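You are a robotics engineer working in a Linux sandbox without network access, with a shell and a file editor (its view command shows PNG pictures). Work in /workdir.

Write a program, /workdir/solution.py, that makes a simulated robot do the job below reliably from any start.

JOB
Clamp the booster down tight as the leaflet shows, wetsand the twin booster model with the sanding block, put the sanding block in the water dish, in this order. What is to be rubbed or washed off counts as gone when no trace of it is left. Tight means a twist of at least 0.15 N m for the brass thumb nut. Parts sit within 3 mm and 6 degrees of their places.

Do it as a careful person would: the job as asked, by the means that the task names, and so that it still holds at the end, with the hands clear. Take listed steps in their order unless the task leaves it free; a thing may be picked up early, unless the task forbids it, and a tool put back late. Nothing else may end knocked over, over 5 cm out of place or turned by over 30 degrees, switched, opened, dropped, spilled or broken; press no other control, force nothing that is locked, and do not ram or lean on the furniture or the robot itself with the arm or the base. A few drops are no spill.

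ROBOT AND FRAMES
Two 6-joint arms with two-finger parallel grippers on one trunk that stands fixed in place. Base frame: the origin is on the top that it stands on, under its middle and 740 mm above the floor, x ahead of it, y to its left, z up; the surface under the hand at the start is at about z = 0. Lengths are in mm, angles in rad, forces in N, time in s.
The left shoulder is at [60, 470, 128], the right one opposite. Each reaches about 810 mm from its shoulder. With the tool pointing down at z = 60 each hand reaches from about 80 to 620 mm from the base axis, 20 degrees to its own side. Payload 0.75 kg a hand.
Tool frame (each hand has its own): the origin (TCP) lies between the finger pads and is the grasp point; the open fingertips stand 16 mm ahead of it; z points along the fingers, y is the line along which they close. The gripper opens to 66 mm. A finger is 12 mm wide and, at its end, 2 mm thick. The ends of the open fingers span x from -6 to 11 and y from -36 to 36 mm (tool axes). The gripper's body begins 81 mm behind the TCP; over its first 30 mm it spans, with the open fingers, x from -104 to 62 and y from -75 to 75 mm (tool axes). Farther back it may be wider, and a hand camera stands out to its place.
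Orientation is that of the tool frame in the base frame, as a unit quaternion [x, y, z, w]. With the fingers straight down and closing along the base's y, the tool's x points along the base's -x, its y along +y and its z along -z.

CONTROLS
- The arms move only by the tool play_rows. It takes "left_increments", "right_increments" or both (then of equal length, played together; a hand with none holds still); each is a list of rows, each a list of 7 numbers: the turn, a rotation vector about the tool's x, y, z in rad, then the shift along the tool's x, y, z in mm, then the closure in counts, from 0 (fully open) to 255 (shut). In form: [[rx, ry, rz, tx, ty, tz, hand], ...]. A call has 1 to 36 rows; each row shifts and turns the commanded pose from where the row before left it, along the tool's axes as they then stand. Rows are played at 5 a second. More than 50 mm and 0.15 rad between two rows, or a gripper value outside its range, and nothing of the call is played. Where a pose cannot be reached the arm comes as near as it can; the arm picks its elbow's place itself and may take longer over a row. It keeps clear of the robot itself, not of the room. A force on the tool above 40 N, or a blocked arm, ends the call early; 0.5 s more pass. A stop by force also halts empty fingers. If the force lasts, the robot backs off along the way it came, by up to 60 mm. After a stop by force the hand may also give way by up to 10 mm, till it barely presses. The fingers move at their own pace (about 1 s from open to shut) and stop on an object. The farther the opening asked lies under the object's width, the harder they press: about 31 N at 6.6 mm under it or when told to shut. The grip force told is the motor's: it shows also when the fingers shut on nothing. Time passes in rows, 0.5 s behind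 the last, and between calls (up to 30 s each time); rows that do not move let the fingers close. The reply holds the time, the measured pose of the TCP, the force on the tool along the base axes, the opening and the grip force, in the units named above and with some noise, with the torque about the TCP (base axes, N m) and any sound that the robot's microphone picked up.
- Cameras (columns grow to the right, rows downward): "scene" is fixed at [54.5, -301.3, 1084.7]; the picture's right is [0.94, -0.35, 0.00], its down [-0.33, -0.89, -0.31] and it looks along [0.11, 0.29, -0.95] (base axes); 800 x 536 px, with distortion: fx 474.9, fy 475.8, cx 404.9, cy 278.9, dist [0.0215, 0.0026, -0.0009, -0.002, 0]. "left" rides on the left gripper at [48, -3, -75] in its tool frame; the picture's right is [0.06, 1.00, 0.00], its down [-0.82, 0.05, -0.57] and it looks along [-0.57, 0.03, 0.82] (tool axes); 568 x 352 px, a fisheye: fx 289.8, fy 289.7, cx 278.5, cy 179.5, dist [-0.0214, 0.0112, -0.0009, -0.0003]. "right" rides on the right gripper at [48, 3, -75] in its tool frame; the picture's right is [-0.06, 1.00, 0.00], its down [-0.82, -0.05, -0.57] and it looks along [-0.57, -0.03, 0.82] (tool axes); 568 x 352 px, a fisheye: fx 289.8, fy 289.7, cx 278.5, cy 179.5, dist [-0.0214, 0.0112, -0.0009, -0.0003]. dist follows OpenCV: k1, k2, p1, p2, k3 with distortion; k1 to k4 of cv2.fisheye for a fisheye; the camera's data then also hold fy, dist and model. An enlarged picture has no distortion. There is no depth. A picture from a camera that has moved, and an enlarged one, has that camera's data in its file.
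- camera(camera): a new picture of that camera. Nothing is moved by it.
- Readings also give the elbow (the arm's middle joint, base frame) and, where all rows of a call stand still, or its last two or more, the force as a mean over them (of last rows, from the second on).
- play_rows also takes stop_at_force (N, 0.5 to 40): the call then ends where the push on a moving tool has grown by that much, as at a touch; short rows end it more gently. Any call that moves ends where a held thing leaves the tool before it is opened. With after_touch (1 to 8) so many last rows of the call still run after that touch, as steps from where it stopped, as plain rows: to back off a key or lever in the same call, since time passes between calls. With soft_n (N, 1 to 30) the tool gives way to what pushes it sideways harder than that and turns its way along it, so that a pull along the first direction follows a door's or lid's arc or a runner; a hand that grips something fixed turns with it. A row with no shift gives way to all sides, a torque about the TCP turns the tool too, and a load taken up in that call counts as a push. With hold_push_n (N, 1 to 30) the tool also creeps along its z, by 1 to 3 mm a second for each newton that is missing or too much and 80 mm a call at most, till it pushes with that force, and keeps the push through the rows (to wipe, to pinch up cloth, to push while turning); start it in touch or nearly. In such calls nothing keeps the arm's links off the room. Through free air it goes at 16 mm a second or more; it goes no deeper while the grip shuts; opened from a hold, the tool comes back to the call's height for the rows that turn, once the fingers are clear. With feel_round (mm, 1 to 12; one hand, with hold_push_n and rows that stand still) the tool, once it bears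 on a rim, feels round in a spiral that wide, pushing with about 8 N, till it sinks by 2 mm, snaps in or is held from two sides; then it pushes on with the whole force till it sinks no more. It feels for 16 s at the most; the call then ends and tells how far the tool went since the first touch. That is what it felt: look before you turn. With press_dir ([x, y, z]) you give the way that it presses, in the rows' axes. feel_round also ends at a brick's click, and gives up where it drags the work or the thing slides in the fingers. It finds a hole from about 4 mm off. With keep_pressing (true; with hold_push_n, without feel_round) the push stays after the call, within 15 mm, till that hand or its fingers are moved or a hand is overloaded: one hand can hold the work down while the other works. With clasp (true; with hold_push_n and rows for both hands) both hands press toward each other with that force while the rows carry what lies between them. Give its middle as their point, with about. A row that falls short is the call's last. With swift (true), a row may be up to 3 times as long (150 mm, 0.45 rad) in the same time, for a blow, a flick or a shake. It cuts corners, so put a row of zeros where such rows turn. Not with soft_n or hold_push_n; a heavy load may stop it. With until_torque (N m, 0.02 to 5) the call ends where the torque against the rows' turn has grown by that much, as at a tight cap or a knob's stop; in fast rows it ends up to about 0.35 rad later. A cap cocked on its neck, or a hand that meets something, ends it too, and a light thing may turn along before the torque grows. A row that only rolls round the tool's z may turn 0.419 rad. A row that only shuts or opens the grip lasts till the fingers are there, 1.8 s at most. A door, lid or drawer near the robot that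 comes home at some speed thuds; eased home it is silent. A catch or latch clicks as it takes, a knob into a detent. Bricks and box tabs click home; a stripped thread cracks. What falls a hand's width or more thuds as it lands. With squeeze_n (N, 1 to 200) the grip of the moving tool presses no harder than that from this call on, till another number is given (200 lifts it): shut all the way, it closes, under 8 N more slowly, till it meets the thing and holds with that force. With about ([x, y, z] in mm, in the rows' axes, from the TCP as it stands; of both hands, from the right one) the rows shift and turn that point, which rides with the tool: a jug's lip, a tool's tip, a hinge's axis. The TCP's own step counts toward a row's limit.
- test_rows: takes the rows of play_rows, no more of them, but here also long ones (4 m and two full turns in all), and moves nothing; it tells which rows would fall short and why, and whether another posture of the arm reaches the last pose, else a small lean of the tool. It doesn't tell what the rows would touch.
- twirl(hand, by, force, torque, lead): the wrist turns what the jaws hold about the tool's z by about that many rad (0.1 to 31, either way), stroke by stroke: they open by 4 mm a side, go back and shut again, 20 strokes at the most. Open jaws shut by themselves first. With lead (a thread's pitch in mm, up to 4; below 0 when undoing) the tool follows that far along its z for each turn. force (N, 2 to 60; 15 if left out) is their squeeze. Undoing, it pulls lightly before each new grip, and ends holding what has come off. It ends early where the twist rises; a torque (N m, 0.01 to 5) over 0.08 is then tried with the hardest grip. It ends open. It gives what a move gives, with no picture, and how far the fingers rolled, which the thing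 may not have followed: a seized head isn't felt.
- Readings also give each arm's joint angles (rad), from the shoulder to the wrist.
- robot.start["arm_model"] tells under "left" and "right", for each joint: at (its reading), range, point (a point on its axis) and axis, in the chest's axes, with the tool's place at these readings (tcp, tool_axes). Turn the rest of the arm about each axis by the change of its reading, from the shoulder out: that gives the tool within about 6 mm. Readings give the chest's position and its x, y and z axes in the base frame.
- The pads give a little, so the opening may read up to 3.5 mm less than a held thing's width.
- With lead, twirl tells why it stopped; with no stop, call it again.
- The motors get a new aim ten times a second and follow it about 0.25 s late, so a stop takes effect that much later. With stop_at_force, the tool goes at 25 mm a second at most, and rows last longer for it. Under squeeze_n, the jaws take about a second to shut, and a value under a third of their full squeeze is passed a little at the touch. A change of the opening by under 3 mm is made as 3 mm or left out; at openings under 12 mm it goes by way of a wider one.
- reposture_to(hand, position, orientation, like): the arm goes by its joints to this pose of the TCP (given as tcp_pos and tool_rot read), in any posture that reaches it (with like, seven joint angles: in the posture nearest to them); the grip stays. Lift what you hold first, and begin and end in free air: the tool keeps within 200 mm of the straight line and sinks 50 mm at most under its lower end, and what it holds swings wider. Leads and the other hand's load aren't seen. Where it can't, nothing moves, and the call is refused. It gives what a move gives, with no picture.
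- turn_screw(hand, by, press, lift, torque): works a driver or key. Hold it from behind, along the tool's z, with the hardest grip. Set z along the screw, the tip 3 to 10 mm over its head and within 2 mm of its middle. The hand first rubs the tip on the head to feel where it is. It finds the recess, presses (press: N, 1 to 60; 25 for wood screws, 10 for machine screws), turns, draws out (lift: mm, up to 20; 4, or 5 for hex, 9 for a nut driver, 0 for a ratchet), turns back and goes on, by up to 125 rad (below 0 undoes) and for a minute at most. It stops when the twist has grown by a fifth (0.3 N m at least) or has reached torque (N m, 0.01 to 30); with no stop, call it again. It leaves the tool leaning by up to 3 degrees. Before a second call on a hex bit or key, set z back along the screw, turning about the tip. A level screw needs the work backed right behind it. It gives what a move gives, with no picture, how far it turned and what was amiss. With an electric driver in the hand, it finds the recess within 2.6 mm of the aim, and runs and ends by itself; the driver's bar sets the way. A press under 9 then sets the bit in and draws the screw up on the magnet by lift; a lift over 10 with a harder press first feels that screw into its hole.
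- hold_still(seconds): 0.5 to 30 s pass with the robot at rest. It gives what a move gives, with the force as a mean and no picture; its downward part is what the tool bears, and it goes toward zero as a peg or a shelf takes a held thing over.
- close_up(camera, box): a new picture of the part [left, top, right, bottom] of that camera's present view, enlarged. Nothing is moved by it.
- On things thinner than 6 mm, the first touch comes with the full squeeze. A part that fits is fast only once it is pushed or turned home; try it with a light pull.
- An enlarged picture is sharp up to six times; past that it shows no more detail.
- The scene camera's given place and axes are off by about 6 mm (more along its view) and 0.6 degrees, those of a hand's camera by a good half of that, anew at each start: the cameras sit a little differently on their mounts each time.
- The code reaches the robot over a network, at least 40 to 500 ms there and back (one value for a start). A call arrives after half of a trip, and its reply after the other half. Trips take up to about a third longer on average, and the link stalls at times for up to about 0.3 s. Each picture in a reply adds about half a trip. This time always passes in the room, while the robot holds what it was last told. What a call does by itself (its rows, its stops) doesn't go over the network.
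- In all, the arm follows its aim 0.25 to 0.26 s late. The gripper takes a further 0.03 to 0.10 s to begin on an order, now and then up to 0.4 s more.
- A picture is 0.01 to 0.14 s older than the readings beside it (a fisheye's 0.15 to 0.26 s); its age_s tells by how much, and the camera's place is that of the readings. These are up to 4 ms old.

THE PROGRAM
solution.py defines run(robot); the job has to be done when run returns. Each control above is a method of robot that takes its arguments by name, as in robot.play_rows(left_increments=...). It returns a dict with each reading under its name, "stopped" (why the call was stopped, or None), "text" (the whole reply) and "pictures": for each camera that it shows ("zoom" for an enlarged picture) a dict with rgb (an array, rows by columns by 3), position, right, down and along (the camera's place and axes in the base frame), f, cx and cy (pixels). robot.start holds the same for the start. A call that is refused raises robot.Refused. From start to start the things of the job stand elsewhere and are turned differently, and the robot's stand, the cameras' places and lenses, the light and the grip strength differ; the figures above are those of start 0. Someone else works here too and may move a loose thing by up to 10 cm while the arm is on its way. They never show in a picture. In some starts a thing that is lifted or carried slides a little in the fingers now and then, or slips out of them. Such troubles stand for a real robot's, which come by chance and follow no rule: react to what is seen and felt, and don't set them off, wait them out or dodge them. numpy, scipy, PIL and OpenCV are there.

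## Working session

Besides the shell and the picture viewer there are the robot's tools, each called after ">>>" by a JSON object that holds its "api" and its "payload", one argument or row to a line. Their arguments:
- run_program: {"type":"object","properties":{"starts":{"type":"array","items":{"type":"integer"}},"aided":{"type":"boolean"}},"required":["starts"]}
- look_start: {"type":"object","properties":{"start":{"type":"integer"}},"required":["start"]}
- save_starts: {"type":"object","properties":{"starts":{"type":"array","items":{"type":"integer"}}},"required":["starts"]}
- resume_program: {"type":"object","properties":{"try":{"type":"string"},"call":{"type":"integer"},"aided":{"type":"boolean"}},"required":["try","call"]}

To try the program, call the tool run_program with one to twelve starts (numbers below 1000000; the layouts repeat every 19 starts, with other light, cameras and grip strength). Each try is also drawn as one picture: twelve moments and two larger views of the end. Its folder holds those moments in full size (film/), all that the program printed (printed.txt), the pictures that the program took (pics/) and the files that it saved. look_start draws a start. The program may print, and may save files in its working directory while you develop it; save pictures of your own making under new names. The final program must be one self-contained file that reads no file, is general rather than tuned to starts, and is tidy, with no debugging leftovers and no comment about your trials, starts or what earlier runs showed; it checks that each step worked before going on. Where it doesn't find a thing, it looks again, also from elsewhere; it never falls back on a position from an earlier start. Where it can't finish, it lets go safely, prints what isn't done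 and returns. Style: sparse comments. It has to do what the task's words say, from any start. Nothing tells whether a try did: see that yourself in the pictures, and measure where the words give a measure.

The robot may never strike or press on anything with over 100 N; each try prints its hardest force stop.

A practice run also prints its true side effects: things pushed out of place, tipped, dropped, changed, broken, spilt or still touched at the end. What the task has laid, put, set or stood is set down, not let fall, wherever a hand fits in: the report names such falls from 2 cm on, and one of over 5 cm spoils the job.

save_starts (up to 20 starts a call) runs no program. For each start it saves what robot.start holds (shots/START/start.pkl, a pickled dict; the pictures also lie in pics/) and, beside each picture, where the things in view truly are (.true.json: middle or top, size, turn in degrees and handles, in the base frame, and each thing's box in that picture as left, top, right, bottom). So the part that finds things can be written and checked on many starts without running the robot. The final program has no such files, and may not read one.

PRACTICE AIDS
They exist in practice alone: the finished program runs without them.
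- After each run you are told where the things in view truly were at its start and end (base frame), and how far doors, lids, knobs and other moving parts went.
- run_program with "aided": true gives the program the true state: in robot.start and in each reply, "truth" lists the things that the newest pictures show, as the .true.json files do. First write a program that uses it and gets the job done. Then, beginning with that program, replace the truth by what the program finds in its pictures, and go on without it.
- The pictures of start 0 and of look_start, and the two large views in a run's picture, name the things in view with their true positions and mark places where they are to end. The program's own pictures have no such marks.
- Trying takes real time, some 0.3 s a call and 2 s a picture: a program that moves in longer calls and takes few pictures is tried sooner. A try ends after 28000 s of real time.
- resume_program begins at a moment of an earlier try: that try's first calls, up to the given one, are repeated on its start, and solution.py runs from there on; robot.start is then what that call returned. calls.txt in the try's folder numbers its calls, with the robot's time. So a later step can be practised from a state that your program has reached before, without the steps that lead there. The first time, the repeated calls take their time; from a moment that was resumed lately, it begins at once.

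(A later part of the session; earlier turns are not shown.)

```bash
cd /workdir && cat src/f_hand.py src/g_world.py
```

```text
# ---------------------------------------------------------------- one arm with its gripper and camera

MOUNTS = {"left": pose((48, -2.93, -74.7), rot(np.array([-28.07, -26.4, 83.62]) * DEG)),
          "right": pose((48, 2.93, -74.7), rot(np.array([-26.84, -28.52, 90.24]) * DEG))}
FINGERS = shift(3.2)
FULL_OPENING = 66.0
FRICTION = np.array([3, 11, 7, 2.5, 4, 4]) * 1e-3
RUN_UP = np.array([14, 22, 16, -16, -20, 16]) * 1e-3
BODY = Shape().box(-104, 62, -75, 75, -190, -81).box(28, 78, -25, 25, -100, -58).done()


class Mishap(Exception):
    """A step did not go as planned."""


@functools.lru_cache
def hand_points(gap):
    """Points on the fingers and the body, in the tool frame."""
    depth = np.array([0, 4, 9, 15, 22, 30, 42, 56, 75, 97])[:, None, None] / 97
    fingers = [c[:4] + (c[4:] - c[:4]) * depth for c in finger_shape(gap).corners]
    underside = np.stack(np.meshgrid(np.linspace(-104, 62, 7), np.linspace(-75, 75, 7), -81.0), -1)
    return np.vstack([apply(FINGERS, np.reshape(fingers, (-1, 3))), underside.reshape(-1, 3), BODY.points])


class Hand:
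    """Poses are true ones: the joints' zero errors and the camera's mount are corrected here."""

    def __init__(self, robot, side):
        self.robot, self.side = robot, side
        self.sign = 1 if side == "left" else -1
        self.chain = Chain(robot.start["arm_model"][side], shift(z=robot.start["chest position"][2]))
        self.lens = View(robot.start["pictures"][side])
        self.mount, self.error = MOUNTS[side], np.zeros(6)
        self.sag, self.way = np.array([0, 4, 0, 0, 2, 0]) * 1e-3, np.zeros(6)
        self.closure = 0
        self.load, self.hold = None, None
        self.note(robot.start)
        self.aim, self.aim_known = self.read, False

    def note(self, reply):
        position, quaternion, angles, self.gap, self.force = (
            reply[f"{self.side}_{key}"] for key in ("tcp_pos", "tool_rot", "joint angles", "finger_gap", "force"))
        self.read = pose(position, Rotation.from_quat(quaternion).as_matrix())
        self.q = self.chain.refine(np.array(angles)[JOINTS], self.read)
        self.reply = reply

    @property
    def T(self):
        return self.chain.forward(self.q + self.error)

    def joints(self, T, slack=3.0, margin=0.02):
        """The joint readings that put the tool at T, or None."""
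        if self.chain.slack(T) < slack:
            return None
        q = self.chain.inverse(T) - self.error
        low, high = self.chain.range.T
        return q if (q > low + margin).all() and (q < high - margin).all() and q[4] > 0.1 + margin else None

    def lifted(self, T, height):
        """T raised, and drawn in toward the shoulder as far as the reach asks for."""
        T = moved(T, height * EZ)
        arm = apply(T, self.chain.wrist) - self.chain.shoulder
        most = np.sqrt(max((self.chain.span - 6) ** 2 - arm[2] ** 2, 0))
        return moved(T, -unit(arm * [1, 1, 0]) * max(norm(arm[:2]) - most, 0))

    def rows_to(self, T):
        step = offset(T, self.aim)
        rows = []
        for point in between(self.aim, T, int(max(norm(step[:3]) / 48, norm(step[3:]) / 0.145)) + 1):
            change, self.aim = inv(self.aim) @ point, point
            rows.append([*map(float, rotvec(change)), *map(float, change[:3, 3]), self.closure])
        return rows

    def command(self, q):
        return self.chain.forward(q - self.sag + FRICTION * self.way)

    def assume_rest(self):
        """After the robot has changed the commanded pose by itself."""
        self.aim, self.aim_known = self.command(self.q), False

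    def send(self, rows, **options):
        """Plays the rows. False where they ended early."""
        for i in range(0, len(rows), 36):
            self.note(self.robot.play_rows(**{f"{self.side}_increments": rows[i:i + 36]}, **options))
            dbg_call(self, options)  #dbg
            early = bool(self.reply["stopped"]) or "short" in self.reply["text"]
            if early or "hold_push_n" in options:
                self.assume_rest()
            if early:
                return False
        return True

    def follow(self, path, free=True, **options):
        """Goes through the joint readings in path, leading each joint by its friction."""
        rows, anchor = [], self.q - 0.003 * self.way
        for q in path:
            anchor = np.clip(anchor, q - 0.003, q + 0.003)
            self.way = (q - anchor) / 0.003
            rows += self.rows_to(self.command(q))
        sliding = ((path[-1] - np.array([self.q] + path)) * self.way).max(0) > 0.012
        done = self.send(rows + self.rows_to(self.aim), **options)
        if done and free:
            self.sag = np.clip(self.sag + 0.7 * (self.q - path[-1]) * sliding, -0.05, 0.05)
        return done

    def path_to(self, goal, step):
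        way = offset(goal, self.T)
        count = int(max(norm(way[:3]) / step, norm(way[3:]) / 0.08)) + 1
        path = [self.joints(T, 1, 0) for T in between(self.T, goal, count)]
        if any(q is None for q in path) or np.abs(np.diff([self.q] + path, axis=0)).max() > 0.6:
            raise Mishap(f"the {self.side} arm cannot go straight there")
        return path

    def go_on(self, goal, step, **options):
        """Goes on in the same direction as before, so with the same lag. False where it was stopped."""
        lag = self.chain.refine(self.q, self.aim) - self.q
        rows = [row for q in self.path_to(goal, step) for row in self.rows_to(self.chain.forward(q + lag))]
        return self.send(rows + self.rows_to(self.aim), **options)

    def pressing(self, force, way):
        """The options of a call that pushes along the way with that force."""
        ahead = self.chain.forward(self.path_to(moved(self.T, 20 * way), 20)[-1])
        way = self.aim[:3, :3].T @ unit(ahead[:3, 3] - self.chain.forward(self.q)[:3, 3])
        return dict(hold_push_n=force, press_dir=way.tolist())

    def press(self, force, depth, way=-EZ, **options):
        """Creeps along the way, by about that depth, till the tool pushes with that force."""
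        return self.send(self.rows_to(self.aim) * min(int(6 + depth / 2.5), 36), **self.pressing(force, way), **options)

    def move(self, goal, step=15.0, free=True):
        if not self.follow(self.path_to(goal, step), free):
            raise Mishap(f"the {self.side} arm was stopped on its way")

    def settle(self, goal, mm=0.6, tries=5):
        """Comes down to the goal from the same side till it is hit: friction spoils small corrections."""
        end = self.joints(goal)
        if end is None:
            raise Mishap(f"the {self.side} arm does not reach there")
        for _ in range(tries):
            if not self.follow([end - RUN_UP * share for share in (1, 1, 0.6, 0.3, 0.1, 0)]):
                raise Mishap(f"the {self.side} arm was stopped on its way")
            if norm(offset(self.T, goal)[:3] * [1, 1, 0.5]) < mm:
                break
        dbg('settle', _, offset(self.T, goal) * [1, 1, 1, 57, 57, 57])  #dbg

    def resync(self):
        """Makes the commanded pose known again after the robot has changed it by itself."""
        if not self.aim_known:
            self.note(self.robot.reposture_to(
                hand=self.side, position=self.aim[:3, 3].tolist(), like=list(self.reply[f"{self.side}_joint angles"]),
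                orientation=Rotation.from_matrix(self.aim[:3, :3]).as_quat().tolist()))
            self.aim_known = True

    def open(self, width):
        self.closure = int(np.clip(255 * (1 - width / FULL_OPENING), 0, 255))
        self.send(self.rows_to(self.aim))

    def shut(self, squeeze=200):
        self.closure = 255
        self.send(self.rows_to(self.aim), squeeze_n=squeeze)
        self.send(self.rows_to(self.aim) * 2)

    def twirl(self, angle, **options):
        """Turns a nut with a pitch of 1 mm. Tells whether the twist has stopped it."""
        self.note(self.robot.twirl(hand=self.side, by=angle, lead=float(np.sign(angle)), **options))
        self.closure = int(255 * (1 - min(self.gap / FULL_OPENING, 1)))
        self.assume_rest()
        dbg('twirl', self.T[:3, 3], self.gap, self.reply['t'], {k: v for k, v in self.reply.items() if not k.startswith(('left', 'right', 'chest', 'text', 'truth', 'pictures'))})  #dbg
        return bool(self.reply["stopped"])

    def look(self, points):
        """An enlarged picture of the part of the camera's view that holds the points."""
        self.lens.T = self.T @ self.mount
        uv = np.clip(self.lens.pixels(points), (50, 0), self.lens.size - (50, 0))
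        middle, half = (uv.min(0) + uv.max(0)) / 2, np.maximum(np.ptp(uv, axis=0) / 2 + 6, 120)
        box = np.clip([middle - half, middle + half], 0, self.lens.size).ravel()
        view = View(self.robot.close_up(camera=self.side, box=[int(v) for v in box])["pictures"]["zoom"])
        view.q = self.chain.refine(self.q, view.T @ inv(MOUNTS[self.side]))
        view.tool = self.chain.forward(view.q + self.error)
        view.T = view.tool @ self.mount
        view.blockers = [(finger_shape(round(self.gap)), view.tool @ FINGERS, 1.0)]
        dbg_view(view, self.gap)  #dbg
        return view


# ---------------------------------------------------------------- what stands where

COUNTS = {"plate": 1, "booster": 1, "dish": 1, "saddle": 3, "block": 1, "nut": 2, "bar": 2}


class Thing:
    """doubt: how far off its place may be, in mm. seat: its pose on the plate, once fitted. rest: a measured pose."""

    def __init__(self, kind, T, doubt=12.0):
        self.kind, self.shape, self.T, self.doubt = kind, SHAPES[kind], T, doubt
        self.seat, self.rest = None, None

    @property
    def centre(self):
        return apply(self.T, self.shape.centre)

    def outline(self, grow=0.0):
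        grow = np.array([grow, grow, 0])
        return apply(self.T, list(itertools.product(*zip(self.shape.lo - grow, self.shape.hi + grow))))

    def beside(self, P):
        """How far the points lie outside its footprint, negative inside."""
        out = np.abs(apply(inv(self.T), P) - self.shape.centre)[..., :2] - (self.shape.hi - self.shape.centre)[:2]
        return norm(np.maximum(out, 0)) + np.minimum(out.max(-1), 0)


ROBOT = Shape().lathe([(55, 0, 0), (55, 30, 0)]).lathe([(28, 0, 0), (28, 900, 0)])
for side in (-1, 1):
    ROBOT.lathe([(105, 0, 0), (105, 14, 0)], shift(60, side * 470)).lathe([(65, 0, 0), (65, 150, 0)], shift(60, side * 470))
ROBOT.done()


class World:
    def __init__(self):
        self.things, self.board = [], None

    def all(self, kind):
        return [thing for thing in self.things if thing.kind == kind]

    @property
    def plate(self):
        return self.all("plate")[0]

    @property
    def complete(self):
        return len(self.things) == sum(COUNTS.values())

    def put(self, thing, T, doubt):
        thing.T, thing.doubt = T, doubt
        for other in self.things:
            if thing.kind == "plate" and other.seat is not None:
                other.T, other.doubt = T @ other.seat, doubt

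    def ground(self, P):
        height = np.where(self.board.beside(P) < 0, BOARD_TOP, 0.0)
        for plate in self.all("plate"):
            height = np.where(plate.beside(P) < 0, BOARD_TOP + PLATE_TOP, height)
        return height

    def before_leaflet(self, P):
        """Distance from the leaflet, which leans away behind the board."""
        return (self.board.outline()[:, 0].max() + 8 + 0.7 * P[:, 2] - P[:, 0]) * 0.82

    def clearance(self, T, gap, skip=()):
        """The least distance between a hand at T and everything else, up to 20 mm."""
        points, fingers = apply(T, hand_points(round(gap))), finger_shape(round(gap))
        least = min(20.0, ROBOT.distance(points).min(), self.before_leaflet(points).min(), 630 - np.abs(points[:, 1]).max())
        for thing in self.things:
            near = points[thing.beside(points) < 20]
            if len(near) and thing not in skip:
                corners = apply(inv(T) @ thing.T, thing.shape.points)
                least = min(least, thing.shape.distance(apply(inv(thing.T), near)).min(), BODY.distance(corners).min(),
                            fingers.distance(apply(inv(FINGERS), corners)).min())
        return least

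    def ceiling(self, P):
        """The height from which points may travel freely."""
        if not self.complete:
            return np.full(len(P), 125.0)
        over_plate = np.clip(150 - 0.7 * self.plate.beside(P), 68, 120)
        return np.maximum(over_plate, P[:, 2] + (15 - self.before_leaflet(P)) / 0.57)

    def room_for(self, thing, T):
        """Whether the thing would stand level and free at T."""
        lo, hi = thing.shape.lo, thing.shape.hi
        grid = np.meshgrid(*(np.linspace(a, b, int((b - a) / 14) + 2) for a, b in zip(lo[:2], hi[:2])), 0.0)
        P = apply(T, np.stack(grid, -1).reshape(-1, 3))
        edge = self.board.beside(P)
        if edge.max() > -8 and edge.min() < 12 or min(ROBOT.distance(P).min(), self.before_leaflet(P).min()) < 15:
            return False
        return all(other.beside(P).min() > 12 + other.doubt for other in self.things if other is not thing)


# ---------------------------------------------------------------- grasps

class Grasp:
    """A tool pose in a thing's frame, with the fingertips at `tips`, leaning by pitch between the pads."""

    def __init__(self, tips, across, width, pitch=0.0, cost=0.0, down=-EZ, play=8.0):
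        self.width, self.opening, self.pitch = width, width + 2 * play, pitch
        self.cost = cost + abs(pitch) / 12
        level = pose(tips, np.column_stack([np.cross(across, down), across, down]))
        self.T = level @ shift(z=-5) @ turn(EY, pitch * DEG) @ shift(z=-11) @ inv(FINGERS)


def grasps_for(kind):
    pitches, signs = (0, 10, -10, 20, -20, 32, -32), (1, -1)
    if kind in ("saddle", "bar"):
        tips = 5.0 if kind == "saddle" else 14.5
        spots = [(0, tips, 0), (14, min(tips, 9), 3), (-14, min(tips, 9), 3), (28, 5, 5), (-28, 5, 5)]
        return [Grasp((0, y, z), s * EX, 14, pitch, cost) for y, z, cost in spots for s in signs for pitch in pitches]
    if kind == "nut":
        ways = [rot(EZ * a * DEG) @ EY for a in range(0, 360, 30)]
        return [Grasp(3.2 * np.cross(EZ, way) + 5 * EZ, way, 26, pitch) for way in ways for pitch in pitches]
    if kind == "booster":
        return [Grasp((x, y, 6), s * EY, 30, pitch, abs(x) / 15, play=4.5) for x in (-19, 19, -35, 35)
                for y in (-TUBE_Y, TUBE_Y) for s in signs for pitch in pitches]
    return [Grasp((0, 0, 9), s * EY, 28, pitch) for s in signs for pitch in pitches]


GRASPS = {kind: grasps_for(kind) for kind in ("saddle", "bar", "nut", "booster", "block")}



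# ---------------------------------------------------------------- finding things

TINTS = {"saddle": ((-0.5, -0.5), 0.3), "bar": ((0.35, 0.33), 0.33), "nut": ((0.37, 0.82), 0.25), "block": ((0.28, 0.7), 0.25)}


def rests_of(kind):
    """The ways in which a thing can lie, upright first, with its middle above the origin."""
    shape = SHAPES[kind]
    rolls = (0, 90, -90, 180)[:3 if kind == "block" else 4 if kind in TINTS else 1]
    poses = [turn(EX if kind == "block" else EY, roll * DEG) @ pose(-shape.centre) for roll in rolls]
    return [moved(T, -apply(T, shape.points)[:, 2].min() * EZ) for T in poses]


RESTS = {kind: rests_of(kind) for kind in SHAPES}


def level(thing):
    """The level frame under a thing, from which RESTS give its poses."""
    axis = thing.T[:3, 1] if thing.kind in ("saddle", "bar", "nut") else np.cross(EZ, thing.T[:3, 0])
    lowest = apply(thing.T, thing.shape.points)[:, 2].min()
    return pose((*thing.centre[:2], lowest), rot(EZ * np.arctan2(-axis[0], axis[1])))


def lying(thing):
    """The level pose that is most like the thing's own."""
    return min((level(thing) @ rest for rest in RESTS[thing.kind]), key=lambda T: norm(T[:3, 2] - thing.T[:3, 2]))


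def leanings(thing, board):
    """Poses of a thing that lies across the board's edge."""
    edge = board.beside(thing.outline())
    if edge.min() > 8 or edge.max() < -8 or thing.kind == "plate":
        return []
    out = unit(np.array([board.beside(thing.centre + e) - board.beside(thing.centre - e) for e in np.eye(3)]))
    most = min(np.arctan(2 * BOARD_TOP / np.ptp(thing.outline() @ out)), 22 * DEG)
    return [pose(thing.centre, rot(np.cross(EZ, out) * most * k) @ lying(thing)[:3, :3]) @ pose(-thing.shape.centre) for k in (0.55, 1)]


def locate(view, thing, board=None):
    """The best fit of the thing near where it is thought to be. Given the board, also in other ways of lying."""
    doubt = thing.doubt + 2
    prior = belief((10, 10, min(doubt, 6)), (5, 5, 6)) if thing.rest is None else belief((10, 10, 1.5), (0.25, 0.25, 6))

    def match(T):
        round_about = thing.kind in ("nut", "dish") and abs(T[2, 2]) > 0.7
        degrees = 0 if round_about else 90 if thing.kind == "nut" and T is not thing.T else min(doubt / 2, 9)
        starts = sweep(view, thing.shape, turned(T, degrees, 4 if thing.kind in TINTS else 2), doubt)
        return best_fit(view, thing.shape, starts, prior, thing.rest) if starts else Fit(T)

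    best = match(thing.T)
    if board and best.score < 0.78:
        others = [level(thing) @ rest for rest in RESTS[thing.kind]]
        fits = [match(T) for T in others if T[:3, 2] @ thing.T[:3, 2] < 0.7] + [match(T) for T in leanings(thing, board)]
        best = max([best] + fits, key=lambda fit: fit.score + 0.1 * (fit.T[2, 2] > 0.7) + 0.02 * (fit is best))
    return best


def grounded(view, thing, T, height):
    """T slid along the line of sight till the thing's lowest point is at that height."""
    ray = T[:3, 3] - view.T[:3, 3]
    return moved(T, ray * (height - apply(T, thing.shape.points)[:, 2].min()) / ray[2])


def tint_map(view, kind, grey):
    if kind not in TINTS:
        return np.zeros(view.rgb.shape[:2], np.float32)
    tint, spread = TINTS[kind]
    like = np.exp(-0.5 * (norm(tones(view.smooth)[..., 1:] - grey - tint) / spread) ** 2)
    return cv2.GaussianBlur(like.astype(np.float32), (0, 0), 6 * view.f[0] / view.T[2, 3])


def find_board(view):
    starts = turned(turn(EZ, np.pi / 2), 10, 1)
    board = Thing("board", scan(view, SHAPES["board"], starts, 6.0, tint_map(view, "board", 0), 1)[0], 8.0)
    fit = best_fit(view, board.shape, [board.T], belief(10, (0.5, 0.5, 3)))
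    board.T = pose(grounded(view, board, pose(fit.T[:3, 3]), 0)[:3, 3], rot(EZ * heading(fit.T)))
    return board if fit.score > 0.35 else None


def find_all(view, world, kind, count, least=0.5):
    """Up to so many things of the kind that the world does not hold yet, the clearest first."""
    grid = np.stack(np.meshgrid(np.linspace(-380, 380, 40), np.linspace(-140, 140, 15), BOARD_TOP), -1).reshape(1, -1, 3)
    uv = view.pixels(apply(world.board.T, grid))
    grey = np.median(np.vstack([tones(sample(view.smooth, uv))[view.inside(uv)], np.zeros(3)]), axis=0)[1:]
    tint = tint_map(view, kind, grey)
    degrees, step = {"plate": (2, 4.0), "booster": (2.5, 4.0), "nut": (360, 2.0), "dish": (360, 3.0)}.get(kind, (4, 1.7))
    starts = [shift(z=6) @ turn(EZ, a * DEG) for a in np.arange(0, 360 if kind == "booster" else 180, degrees)]
    others = [other for other in world.things if not (other.kind in ("plate", "dish") and kind in TINTS)]

    def free(P):
        return np.min([world.before_leaflet(P), ROBOT.distance(P)] + [other.beside(P) for other in others], axis=0) > 2

    pixels = np.stack(np.mgrid[:tint.shape[0]:6, :tint.shape[1]:6][::-1], -1)
    bonus = (0.1 if kind == "bar" else 0.4) * tint[::6, ::6] + free(view.under(pixels.reshape(-1, 2), 15.0)).reshape(pixels.shape[:2])
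    found = []
    for T in scan(view, SHAPES[kind], starts, step, bonus, count + (4 if kind in TINTS else 2)):
        thing = Thing(kind, T, 6.0)
        thing.T[2, 3] = world.ground(thing.outline()).mean()
        fit = locate(view, thing, world.board)
        thing.T, thing.doubt = grounded(view, thing, fit.T, max(world.ground(thing.outline(-3)).mean() - 1, 0)), 12.0
        colour = sample(tint, view.pixels(np.vstack([thing.centre, thing.outline(-4)]))[None]).mean() if kind in TINTS else 0.5
        dbg('  candidate', kind, fmt(fit.T), round(fit.score, 2), round(fit.worst, 2), round(fit.sight, 2), round(float(colour), 2))  #dbg
        if fit.score > least and fit.worst > 0.6 * least and fit.sight > 0.3 and colour > 0.15 and free(thing.centre[None]):
            found.append((fit.score + fit.worst + 0.3 * colour, thing))
    things = []
    for _, thing in sorted(found, key=lambda item: -item[0]):
        if all(other.beside(thing.centre) > 3 for other in things):
            things.append(thing)
    return things[:count]
```

```bash
cd /workdir && cat src/h_cell.py src/i_handling.py
```

```text
# ---------------------------------------------------------------- moving about and looking

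class Cell:
    """Both hands in the world that they know."""

    def __init__(self, robot):
        self.robot, self.world = robot, World()
        self.hands = [Hand(robot, "left"), Hand(robot, "right")]
        self.scene_shift = np.zeros(3)

    def raised(self, hand, q):
        """The joint readings next to q that keep the hand and its load over all things and off the camera pole."""
        T = hand.chain.forward(q + hand.error)
        points = hand_points(round(hand.gap))
        if hand.load:
            points = np.vstack([points, apply(hand.hold, hand.load.shape.points)])
        points = apply(T, points)
        lift = max((self.world.ceiling(points) - points[:, 2]).max(), 0)
        pushes = np.arange(0, 150, 5)[:, None] * unit(T[:3, 3] * [1, 1, 0])
        push = next((push for push in pushes if norm((points + push)[:, :2]).min() > 45), pushes[-1])
        if not lift and not push.any():
            return q
        higher = hand.joints(hand.lifted(moved(T, push), lift), 1, 0)
        if higher is None or np.abs(higher - q).max() > 1.0:
            return q + np.array([0, -1, 0, 0, 0, 0]) * lift / norm(T[:2, 3] - hand.chain.shoulder[:2])
        return higher

    def travel(self, hand, goal):
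        """Up, across and down to the goal."""
        end = hand.joints(goal)
        if end is None:
            raise Mishap(f"the {hand.side} arm does not reach there")
        way = offset(goal, hand.T)
        if norm(way[:3]) < 30 and np.abs(end - hand.q).max() < 0.4:
            return hand.move(goal)
        hand.move(hand.chain.forward(self.raised(hand, hand.q) + hand.error), 25)
        hand.resync()
        if max(abs(hand.q[0]), abs(end[0])) > 110 * DEG:
            self.swing(hand, hand.joints(self.folded(hand, 65)))
        self.swing(hand, self.raised(hand, end))
        hand.move(goal, 20)

    def swing(self, hand, top):
        for count in range(1, 120):
            ends = [hand.chain.forward(q) for q in np.linspace(hand.q, top, count + 1)[[0, 1, -2, -1]]]
            steps = np.array([offset(*ends[:2]), offset(*ends[2:])])
            if norm(steps[:, :3]).max() < 28 and norm(steps[:, 3:]).max() < 0.12:
                break
        if not hand.follow([self.raised(hand, q) for q in np.linspace(hand.q, top, count + 1)[1:]]):
            raise Mishap(f"the {hand.side} arm was stopped on its way")

    def folded(self, hand, degrees):
        """The arm folded in, and swung inward by so many degrees."""
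        R = rot(-hand.sign * degrees * DEG * EZ)
        return pose(hand.chain.shoulder + R @ (220, 0, 70), R @ DOWN)

    def park(self, hand, degrees):
        if norm(offset(self.folded(hand, degrees), hand.T)[:3]) > 30:
            self.travel(hand, self.folded(hand, degrees))

    def use(self, hand):
        """Gets the other hand out of this one's way."""
        for other in self.hands:
            if other is not hand and other.T[0, 3] > -50:
                self.park(other, 0)
        return hand

    def scene(self):
        """The whole top from above, joined from enlarged parts of the scene camera's view."""
        whole = View(self.robot.start["pictures"]["scene"])
        grid = np.stack(np.meshgrid(np.arange(20, 561, 20), np.arange(-540, 461, 20), 10.0), -1).reshape(-1, 3)
        uv = whole.pixels(grid)
        uv, tile = uv[whole.inside(uv)], whole.size * whole.scale(grid.mean(0)) / 1.7
        corner = (uv.min(0) + uv.max(0) - np.ceil(np.ptp(uv, axis=0) / tile) * tile) / 2
        views = []
        for cell in np.unique((uv - corner) // tile, axis=0):
            box = np.clip([corner + cell * tile - 4, corner + (cell + 1) * tile + 4], 0, whole.size)
            views.append(View(self.robot.close_up(camera="scene", box=box.astype(int).ravel().tolist())["pictures"]["zoom"]))
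            views[-1].T = moved(views[-1].T, self.scene_shift)
        return overhead(views, (0, -590), (600, 510))

    def overviews(self):
        """The scene camera's view, then the hands' views of one patch after another."""
        for degrees in (135, 0):
            for hand in self.hands:
                self.park(hand, degrees)
            yield self.scene()
        if self.world.board:
            for y, x in itertools.product((350, 120, -120, -380), (150, 380)):
                hand, point = self.use(self.hands[y < 0]), np.array([x, y, 0.0])
                self.travel(hand, self.viewpoints(hand, point, 1)[0])
                view = hand.look(point + list(itertools.product((-190, 190), (-190, 190), (0,))))
                yield overhead([view], point - 200, point + 200)

    def survey(self):
        """Finds all loose things anew."""
        world = self.world
        known = world.all("plate")
        for number, view in enumerate(self.overviews()):
            if number == 0:
                world.things = [thing for thing in world.things if thing.seat is not None]
                if known:
                    self.find_plate_again(view, known[0])
            world.board = world.board or find_board(view)
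            for kind, count in COUNTS.items():
                if world.board and len(world.all(kind)) < count:
                    world.things += find_all(view, world, kind, count - len(world.all(kind)))
            dbg('survey', number, [(t.kind, t.centre.round().tolist(), round(float(t.T[2, 2]), 2)) for t in world.things])  #dbg
            if world.complete:
                return
        raise Mishap("not all things are found")

    def find_plate_again(self, view, plate):
        """Keeps the plate's exact pose unless it has been moved."""
        seated, self.world.things = self.world.things, []
        view.blockers = [(thing.shape, thing.T, 1.0) for thing in seated]
        fit, view.blockers = locate(view, plate), []
        if fit.score < 0.5:
            fit = next((Fit(thing.T) for thing in find_all(view, self.world, "plate", 1, 0.3)), Fit(plate.T))
        self.world.things = [plate] + seated
        T = grounded(view, plate, fit.T, BOARD_TOP)
        change = wrap(heading(T) - heading(plate.T), np.pi)
        if norm((T - plate.T)[:2, 3]) > 5 or abs(change) > 2 * DEG:
            plate.rest = pose((*T[:2, 3], BOARD_TOP), rot(EZ * (heading(plate.T) + change)))
            self.world.put(plate, plate.rest, 9.0)

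    def blockers(self, view, thing):
        near = [other for other in self.world.things if other is not thing and other.kind != "plate"
                and other.doubt < 6 and norm(other.centre - thing.centre) < 200]
        return view.blockers[:1] + [(other.shape, other.T, 1.0) for other in near]

    def find(self, view, thing):
        view.blockers = self.blockers(view, thing)
        fit = locate(view, thing, self.world.board if thing.seat is None and thing.kind != "plate" else None)
        dbg_fit(view, thing, fit)  #dbg
        return fit

    def observe(self, hand, thing, view=None):
        view = view or hand.look(thing.outline(thing.doubt))
        fit, before = self.find(view, thing), thing.T
        if fit.score < 0.45 or fit.sight < 0.1:
            raise Mishap(f"the {thing.kind} is not where it was seen")
        self.world.put(thing, fit.T, 3.0)
        ground = self.world.ground(thing.outline(3))
        if thing.kind != "plate" and np.ptp(ground) == 0 and slope(lying(thing)[:3, :3] @ thing.T[2, :3]) < 5 * DEG:
            height = np.clip(level(thing)[2, 3], ground[0], ground[0] + 1.5)
            thing.T = grounded(view, thing, pose(thing.centre, lying(thing)[:3, :3]) @ pose(-thing.shape.centre), height)
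        return offset(thing.T, before)

    def check_hold(self, hand, view=None):
        """Finds how the load sits between the fingers."""
        thing = hand.load
        thing.T = hand.T @ hand.hold
        if abs(hand.gap - hand.grasp.width) > 4.5:
            raise Mishap(f"the {thing.kind} is not in the fingers")
        view = view or hand.look(thing.outline(4))
        view.blockers = view.blockers[:1]
        axes, guess = view.tool[:3, :3], view.tool @ hand.hold
        prior = belief((4, 0.6, 4), (4 if thing.kind == "booster" else 0.7, 6, 0.7), axes)
        starts = [nudged(guess, np.r_[axes @ (x, 0, z), 0, 0, 0]) for x, z in ((0, 0), (3, 0), (-3, 0), (0, 3), (0, -3))]
        fit = best_fit(view, thing.shape, starts, prior, view.tool @ inv(hand.grasp.T))
        dbg_fit(view, thing, fit, 'hold', offset(inv(view.tool) @ fit.T, inv(hand.grasp.T)) * [1, 1, 1, 57, 57, 57])  #dbg
        if fit.score < 0.4:
            raise Mishap(f"the {thing.kind} sits askew in the fingers")
        hand.hold, thing.T = inv(view.tool) @ fit.T, fit.T

    def viewpoints(self, hand, point, count):
        """Poses from which the hand's camera sees the point, as unlike each other as can be."""
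        found = []
        for bearing, back, height, aside in itertools.product(range(0, 360, 30), range(30, 400, 70), (145, 210), (-20, 20)):
            R = rot(EZ * bearing * DEG)
            T = pose(point * [1, 1, 0] + R @ (-back, 0, height), R @ rot(EZ * aside * DEG) @ DOWN)
            q = hand.joints(T, 20, 0.2)
            if q is not None and self.world.clearance(T, FULL_OPENING) >= 20:
                found.append((back + height, np.r_[T[:3, 3], 70 * q[5]], T))
        nearest = min(item[0] for item in found)
        found = sorted((item for item in found if item[0] <= nearest + 150), key=lambda item: item[0])
        chosen = found[:1]
        while len(chosen) < count:
            chosen.append(max(found, key=lambda item: min(norm(item[1] - other[1]) for other in chosen)))
        return [item[2] for item in chosen[:1] + sorted(chosen[1:], key=lambda item: item[1][3])]

    def calibrate(self, hand, sightings):
        """Looks at the plate and the fingertips from several sides, and finds the arm's and the camera's errors."""
        plate, tips = self.world.plate, []
        for goal in self.viewpoints(hand, plate.centre, 5):
            self.travel(hand, goal)
            plate.doubt = 14.0 if tips else 34.0
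            ends = apply(hand.T @ FINGERS, [(-8, -42, 20), (12, 42, -5)])
            view = hand.look(np.vstack([plate.outline(plate.doubt / 2), ends]))
            fit = self.find(view, plate)
            if fit.score < 0.5 or fit.sight < 0.3:
                continue
            sightings.append((hand, view.q, inv(view.T) @ fit.T, fit.info))
            view.T, view.blockers = MOUNTS[hand.side], []
            starts = [shift(x, 0, z) for x in (-1, 3, 7) for z in (-3, 0, 3)]
            tips.append(best_fit(view, finger_shape(round(hand.gap), 30), starts, belief(4, 0.05)).T[:3, 3])
            hand.tips = np.median(tips, axis=0)
            self.adjust(sightings)
        dbg('tips', np.array(tips).round(1).tolist())  #dbg
        if len(tips) < 3:
            raise Mishap(f"the {hand.side} camera does not find the plate")

    def get_bearings(self):
        """Calibrates both arms on the plate, and by that the scene camera."""
        world, sightings = self.world, []
        seen, world.plate.rest = world.plate.centre, None
        for hand in self.hands[::-1]:
            self.calibrate(self.use(hand), sightings)
        world.plate.rest, change = world.plate.T, (world.plate.centre - seen) * [1, 1, 0]
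        self.scene_shift = self.scene_shift + change
        for thing in world.things + [world.board]:
            if thing is not world.plate:
                thing.T = moved(thing.T, change)

    def adjust(self, sightings):
        """The joint errors, camera turns and plate pose that agree best with all sightings."""
        hands = [hand for hand in self.hands if any(hand is item[0] for item in sightings)]
        plate = self.world.plate
        level = pose((*plate.T[:2, 3], BOARD_TOP), rot(EZ * heading(plate.T)))
        spread = np.r_[15, 15, 1, np.array([0.5, 0.5, 3] + [0.7, 0.5, 0.5, 2, 2, 4, 0.4, 0.4, 0.4] * len(hands)) * DEG]
        noise = np.linalg.inv(belief(0.5, 0.2))
        weights = [np.linalg.cholesky(np.linalg.inv(np.linalg.inv(item[3]) + noise)).T for item in sightings]

        def misses(x):
            for hand, own in zip(hands, (x * spread)[6:].reshape(-1, 9)):
                hand.error = own[:6]
                hand.mount = FINGERS @ pose(R=rot(own[6:])) @ pose(-hand.tips) @ MOUNTS[hand.side]
            plate.T = nudged(level, (x * spread)[:6])
            return np.concatenate([x] + [W @ offset(hand.chain.forward(q + hand.error) @ hand.mount @ seen, plate.T)
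                                         for (hand, q, seen, _), W in zip(sightings, weights)])

        left = misses(least_squares(misses, np.zeros(len(spread)), loss="soft_l1", f_scale=2, max_nfev=15).x)
        plate.doubt = 3.0
        dbg('adjust', hands[-1].error / DEG, 'plate', fmt(plate.T), 'rms', left[len(spread):].std().round(2))  #dbg


# ---------------------------------------------------------------- taking, carrying and setting down

HALF_TURN = turn(EZ, np.pi)


class Handler(Cell):
    def reach_cost(self, hand, T, grasp, above):
        """What speaks against holding a thing at T and coming from so high above; inf if it cannot be done."""
        tool = T @ grasp.T
        slack = hand.chain.slack(moved(tool, above * EZ))
        return grasp.cost + max(30 - slack, 0) / 8 if slack > 7 else np.inf

    def pose_cost(self, hand, thing, T, grasp, above, opening):
        tool, cost = T @ grasp.T, self.reach_cost(hand, T, grasp, above)
        joints = [hand.joints(moved(tool, h * EZ), 7, 0.1) for h in (0, above)] if cost < np.inf else [None]
        if any(q is None for q in joints) or np.abs(joints[0] - joints[1]).max() > 1.0:
            return np.inf
        if norm(np.linspace(hand.chain.shoulder, apply(tool, hand.chain.wrist), 30)[:, :2]).min() < 75:
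            return np.inf
        room = min(self.world.clearance(moved(tool, h * EZ), opening, [thing]) for h in (0, 12))
        return cost + max(9 - room, 0) / 2 + max(abs(joints[0][5]) - 2.4, 0) if room > 2 else np.inf

    def holds(self, thing, poses, above, upright=False):
        """All ways to hold the thing at each of the poses, as {(hand, grasp): cost}."""
        costs = {(hand, grasp): max(self.pose_cost(hand, thing, T, grasp, above, grasp.opening) for T in poses)
                 for hand in self.hands for grasp in GRASPS[thing.kind] if not (upright and grasp.pitch)}
        return {way: cost for way, cost in costs.items() if cost < np.inf}

    def spot_between(self, thing, givers, takers):
        """A free level place where one of the givers can set the thing down and one of the takers can take it."""
        turns = [0] if thing.kind == "nut" else range(0, 360, 15)
        spots = []
        for x, y, angle in itertools.product(range(100, 480, 20), range(-300, 301, 20), turns):
            T = pose((x, y, 0), rot(EZ * angle * DEG))
            T[2, 3] = self.world.ground(T[:3, 3])
            cost = sum(min(base + self.reach_cost(hand, T, grasp, 25) for (hand, grasp), base in ways[:12])
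                       for ways in (givers, takers))
            if cost < np.inf:
                spots.append((cost + norm(T[:3, 3] - thing.T[:3, 3]) / 400, T))
        for _, T in sorted(spots, key=lambda item: item[0]):
            if self.world.room_for(thing, T):
                best = [next((way for way, _ in ways[:12] if self.pose_cost(way[0], thing, T, way[1], 25, way[1].opening + 6) < np.inf), None)
                        for ways in (givers, takers)]
                if all(best):
                    return (*best[0], T)
        raise Mishap(f"there is no place to hand the {thing.kind} over")

    def pick(self, hand, thing, grasp):
        self.use(hand).open(grasp.opening)
        for _ in range(3):
            self.travel(hand, hand.lifted(thing.T @ grasp.T, 55))
            if norm(self.observe(hand, thing)[:3]) < 12:
                break
        if self.pose_cost(hand, thing, thing.T, grasp, 20, grasp.opening) == np.inf:
            return False
        hand.move(moved(thing.T @ grasp.T, 30 * EZ))
        self.observe(hand, thing)
        goal = thing.T @ grasp.T
        hand.move(moved(goal, 20 * EZ), 5)
        hand.settle(moved(goal, 20 * EZ), 1.0)
        if not hand.go_on(moved(goal, 2 * EZ), 4, stop_at_force=12):
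            raise Mishap(f"the fingers met something beside the {thing.kind}")
        for _ in range(2):
            if hand.T[2, 3] > goal[2, 3] + 1.5:
                hand.go_on(moved(hand.T, (goal[2, 3] + 0.8 - hand.T[2, 3]) * EZ), 2)
        hand.shut()
        dbg('shut', hand.gap, hand.reply[hand.side + '_grip_force'], offset(hand.T, goal)[:3])  #dbg
        hand.load, hand.grasp, hand.hold = thing, grasp, inv(grasp.T)
        hand.move(moved(hand.T, 20 * EZ), 7)
        hand.move(hand.lifted(hand.T, 30))
        self.check_hold(hand)
        return True

    def height_over(self, hand, T):
        return (inv(T) @ hand.T @ hand.hold)[2, 3]

    def release(self, hand, rise):
        thing, here = hand.load, hand.T
        thing.T, thing.doubt = here @ hand.hold, 4.0
        hand.open(hand.grasp.opening)
        hand.load = None
        dbg('opened', offset(hand.T, here)[:3])  #dbg
        hand.resync()
        dbg('resynced', offset(hand.T, here)[:3])  #dbg
        for height in (8, rise):
            hand.move(moved(here, height * EZ), 2 + height / 6)
            dbg('rose', offset(hand.T, moved(here, height * EZ))[:3])  #dbg

    def set_down(self, hand, T):
        self.travel(hand, moved(T @ inv(hand.hold), 22 * EZ))
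        with contextlib.suppress(Mishap):
            self.check_hold(hand)
        hand.move(moved(T @ inv(hand.hold), 6 * EZ), 5)
        hand.press(3, 10)
        dbg('set down, above by', self.height_over(hand, T))  #dbg
        self.release(hand, 22)

    def fetch(self, thing, targets, above):
        """Takes the thing so that it can go to all poses of one of the targets, handing it over if need be."""
        ends = [self.holds(thing, poses, above, thing.kind == "nut") for poses in targets]
        for _ in range(4):
            starts = self.holds(thing, [thing.T], 20)
            direct = [(starts[way] + cost, way, i) for i, end in enumerate(ends) for way, cost in end.items() if way in starts]
            if direct:
                _, (hand, grasp), i = min(direct, key=lambda item: item[0])
                dbg('direct', thing.kind, hand.side, grasp.pitch, _)  #dbg
                if self.pick(hand, thing, grasp):
                    return hand, i
                continue
            takers = sorted((item for end in ends for item in end.items()), key=lambda item: item[1])
            givers = sorted(starts.items(), key=lambda item: item[1])
            if not takers or not givers:
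                break
            hand, grasp, T = self.spot_between(thing, givers, takers)
            dbg('via', thing.kind, hand.side, grasp.pitch, fmt(T))  #dbg
            if self.pick(hand, thing, grasp):
                self.set_down(hand, T)
        raise Mishap(f"no hand can bring the {thing.kind} to its place")

    def put_aside(self, hand):
        """Sets the load down at the nearest free place."""
        thing = hand.load
        thing.T = hand.T @ hand.hold
        rest = inv(level(thing)) @ lying(thing)
        spots = [pose((x, y, 0), rot(EZ * a * DEG) @ level(thing)[:3, :3]) @ rest
                 for x, y, a in itertools.product(range(110, 480, 25), range(-400, 401, 25), (0, 45, -45, 90, -90))]
        for T in sorted(spots, key=lambda T: norm(offset(T, thing.T) * [1, 1, 0, 0, 0, 40])):
            T = moved(T, self.world.ground(T[:3, 3]) * EZ)
            if self.world.room_for(thing, T) and self.pose_cost(hand, thing, T, hand.grasp, 25, hand.grasp.opening + 6) < np.inf:
                return self.set_down(hand, T)
        raise Mishap(f"there is no place to put the {thing.kind} down")

    def free_hands(self):
        """Gets both hands empty and up into free air."""
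        for hand in self.hands:
            hand.send(hand.rows_to(hand.aim))
            if hand.load and hand.gap < hand.grasp.width - 9:
                hand.load = None
            if not hand.load and hand.closure == 255:
                hand.open(hand.gap + 12)
            hand.move(hand.chain.forward(self.raised(hand, hand.q) + hand.error), 8, free=False)
        for hand in self.hands:
            if hand.load:
                self.put_aside(hand)
```

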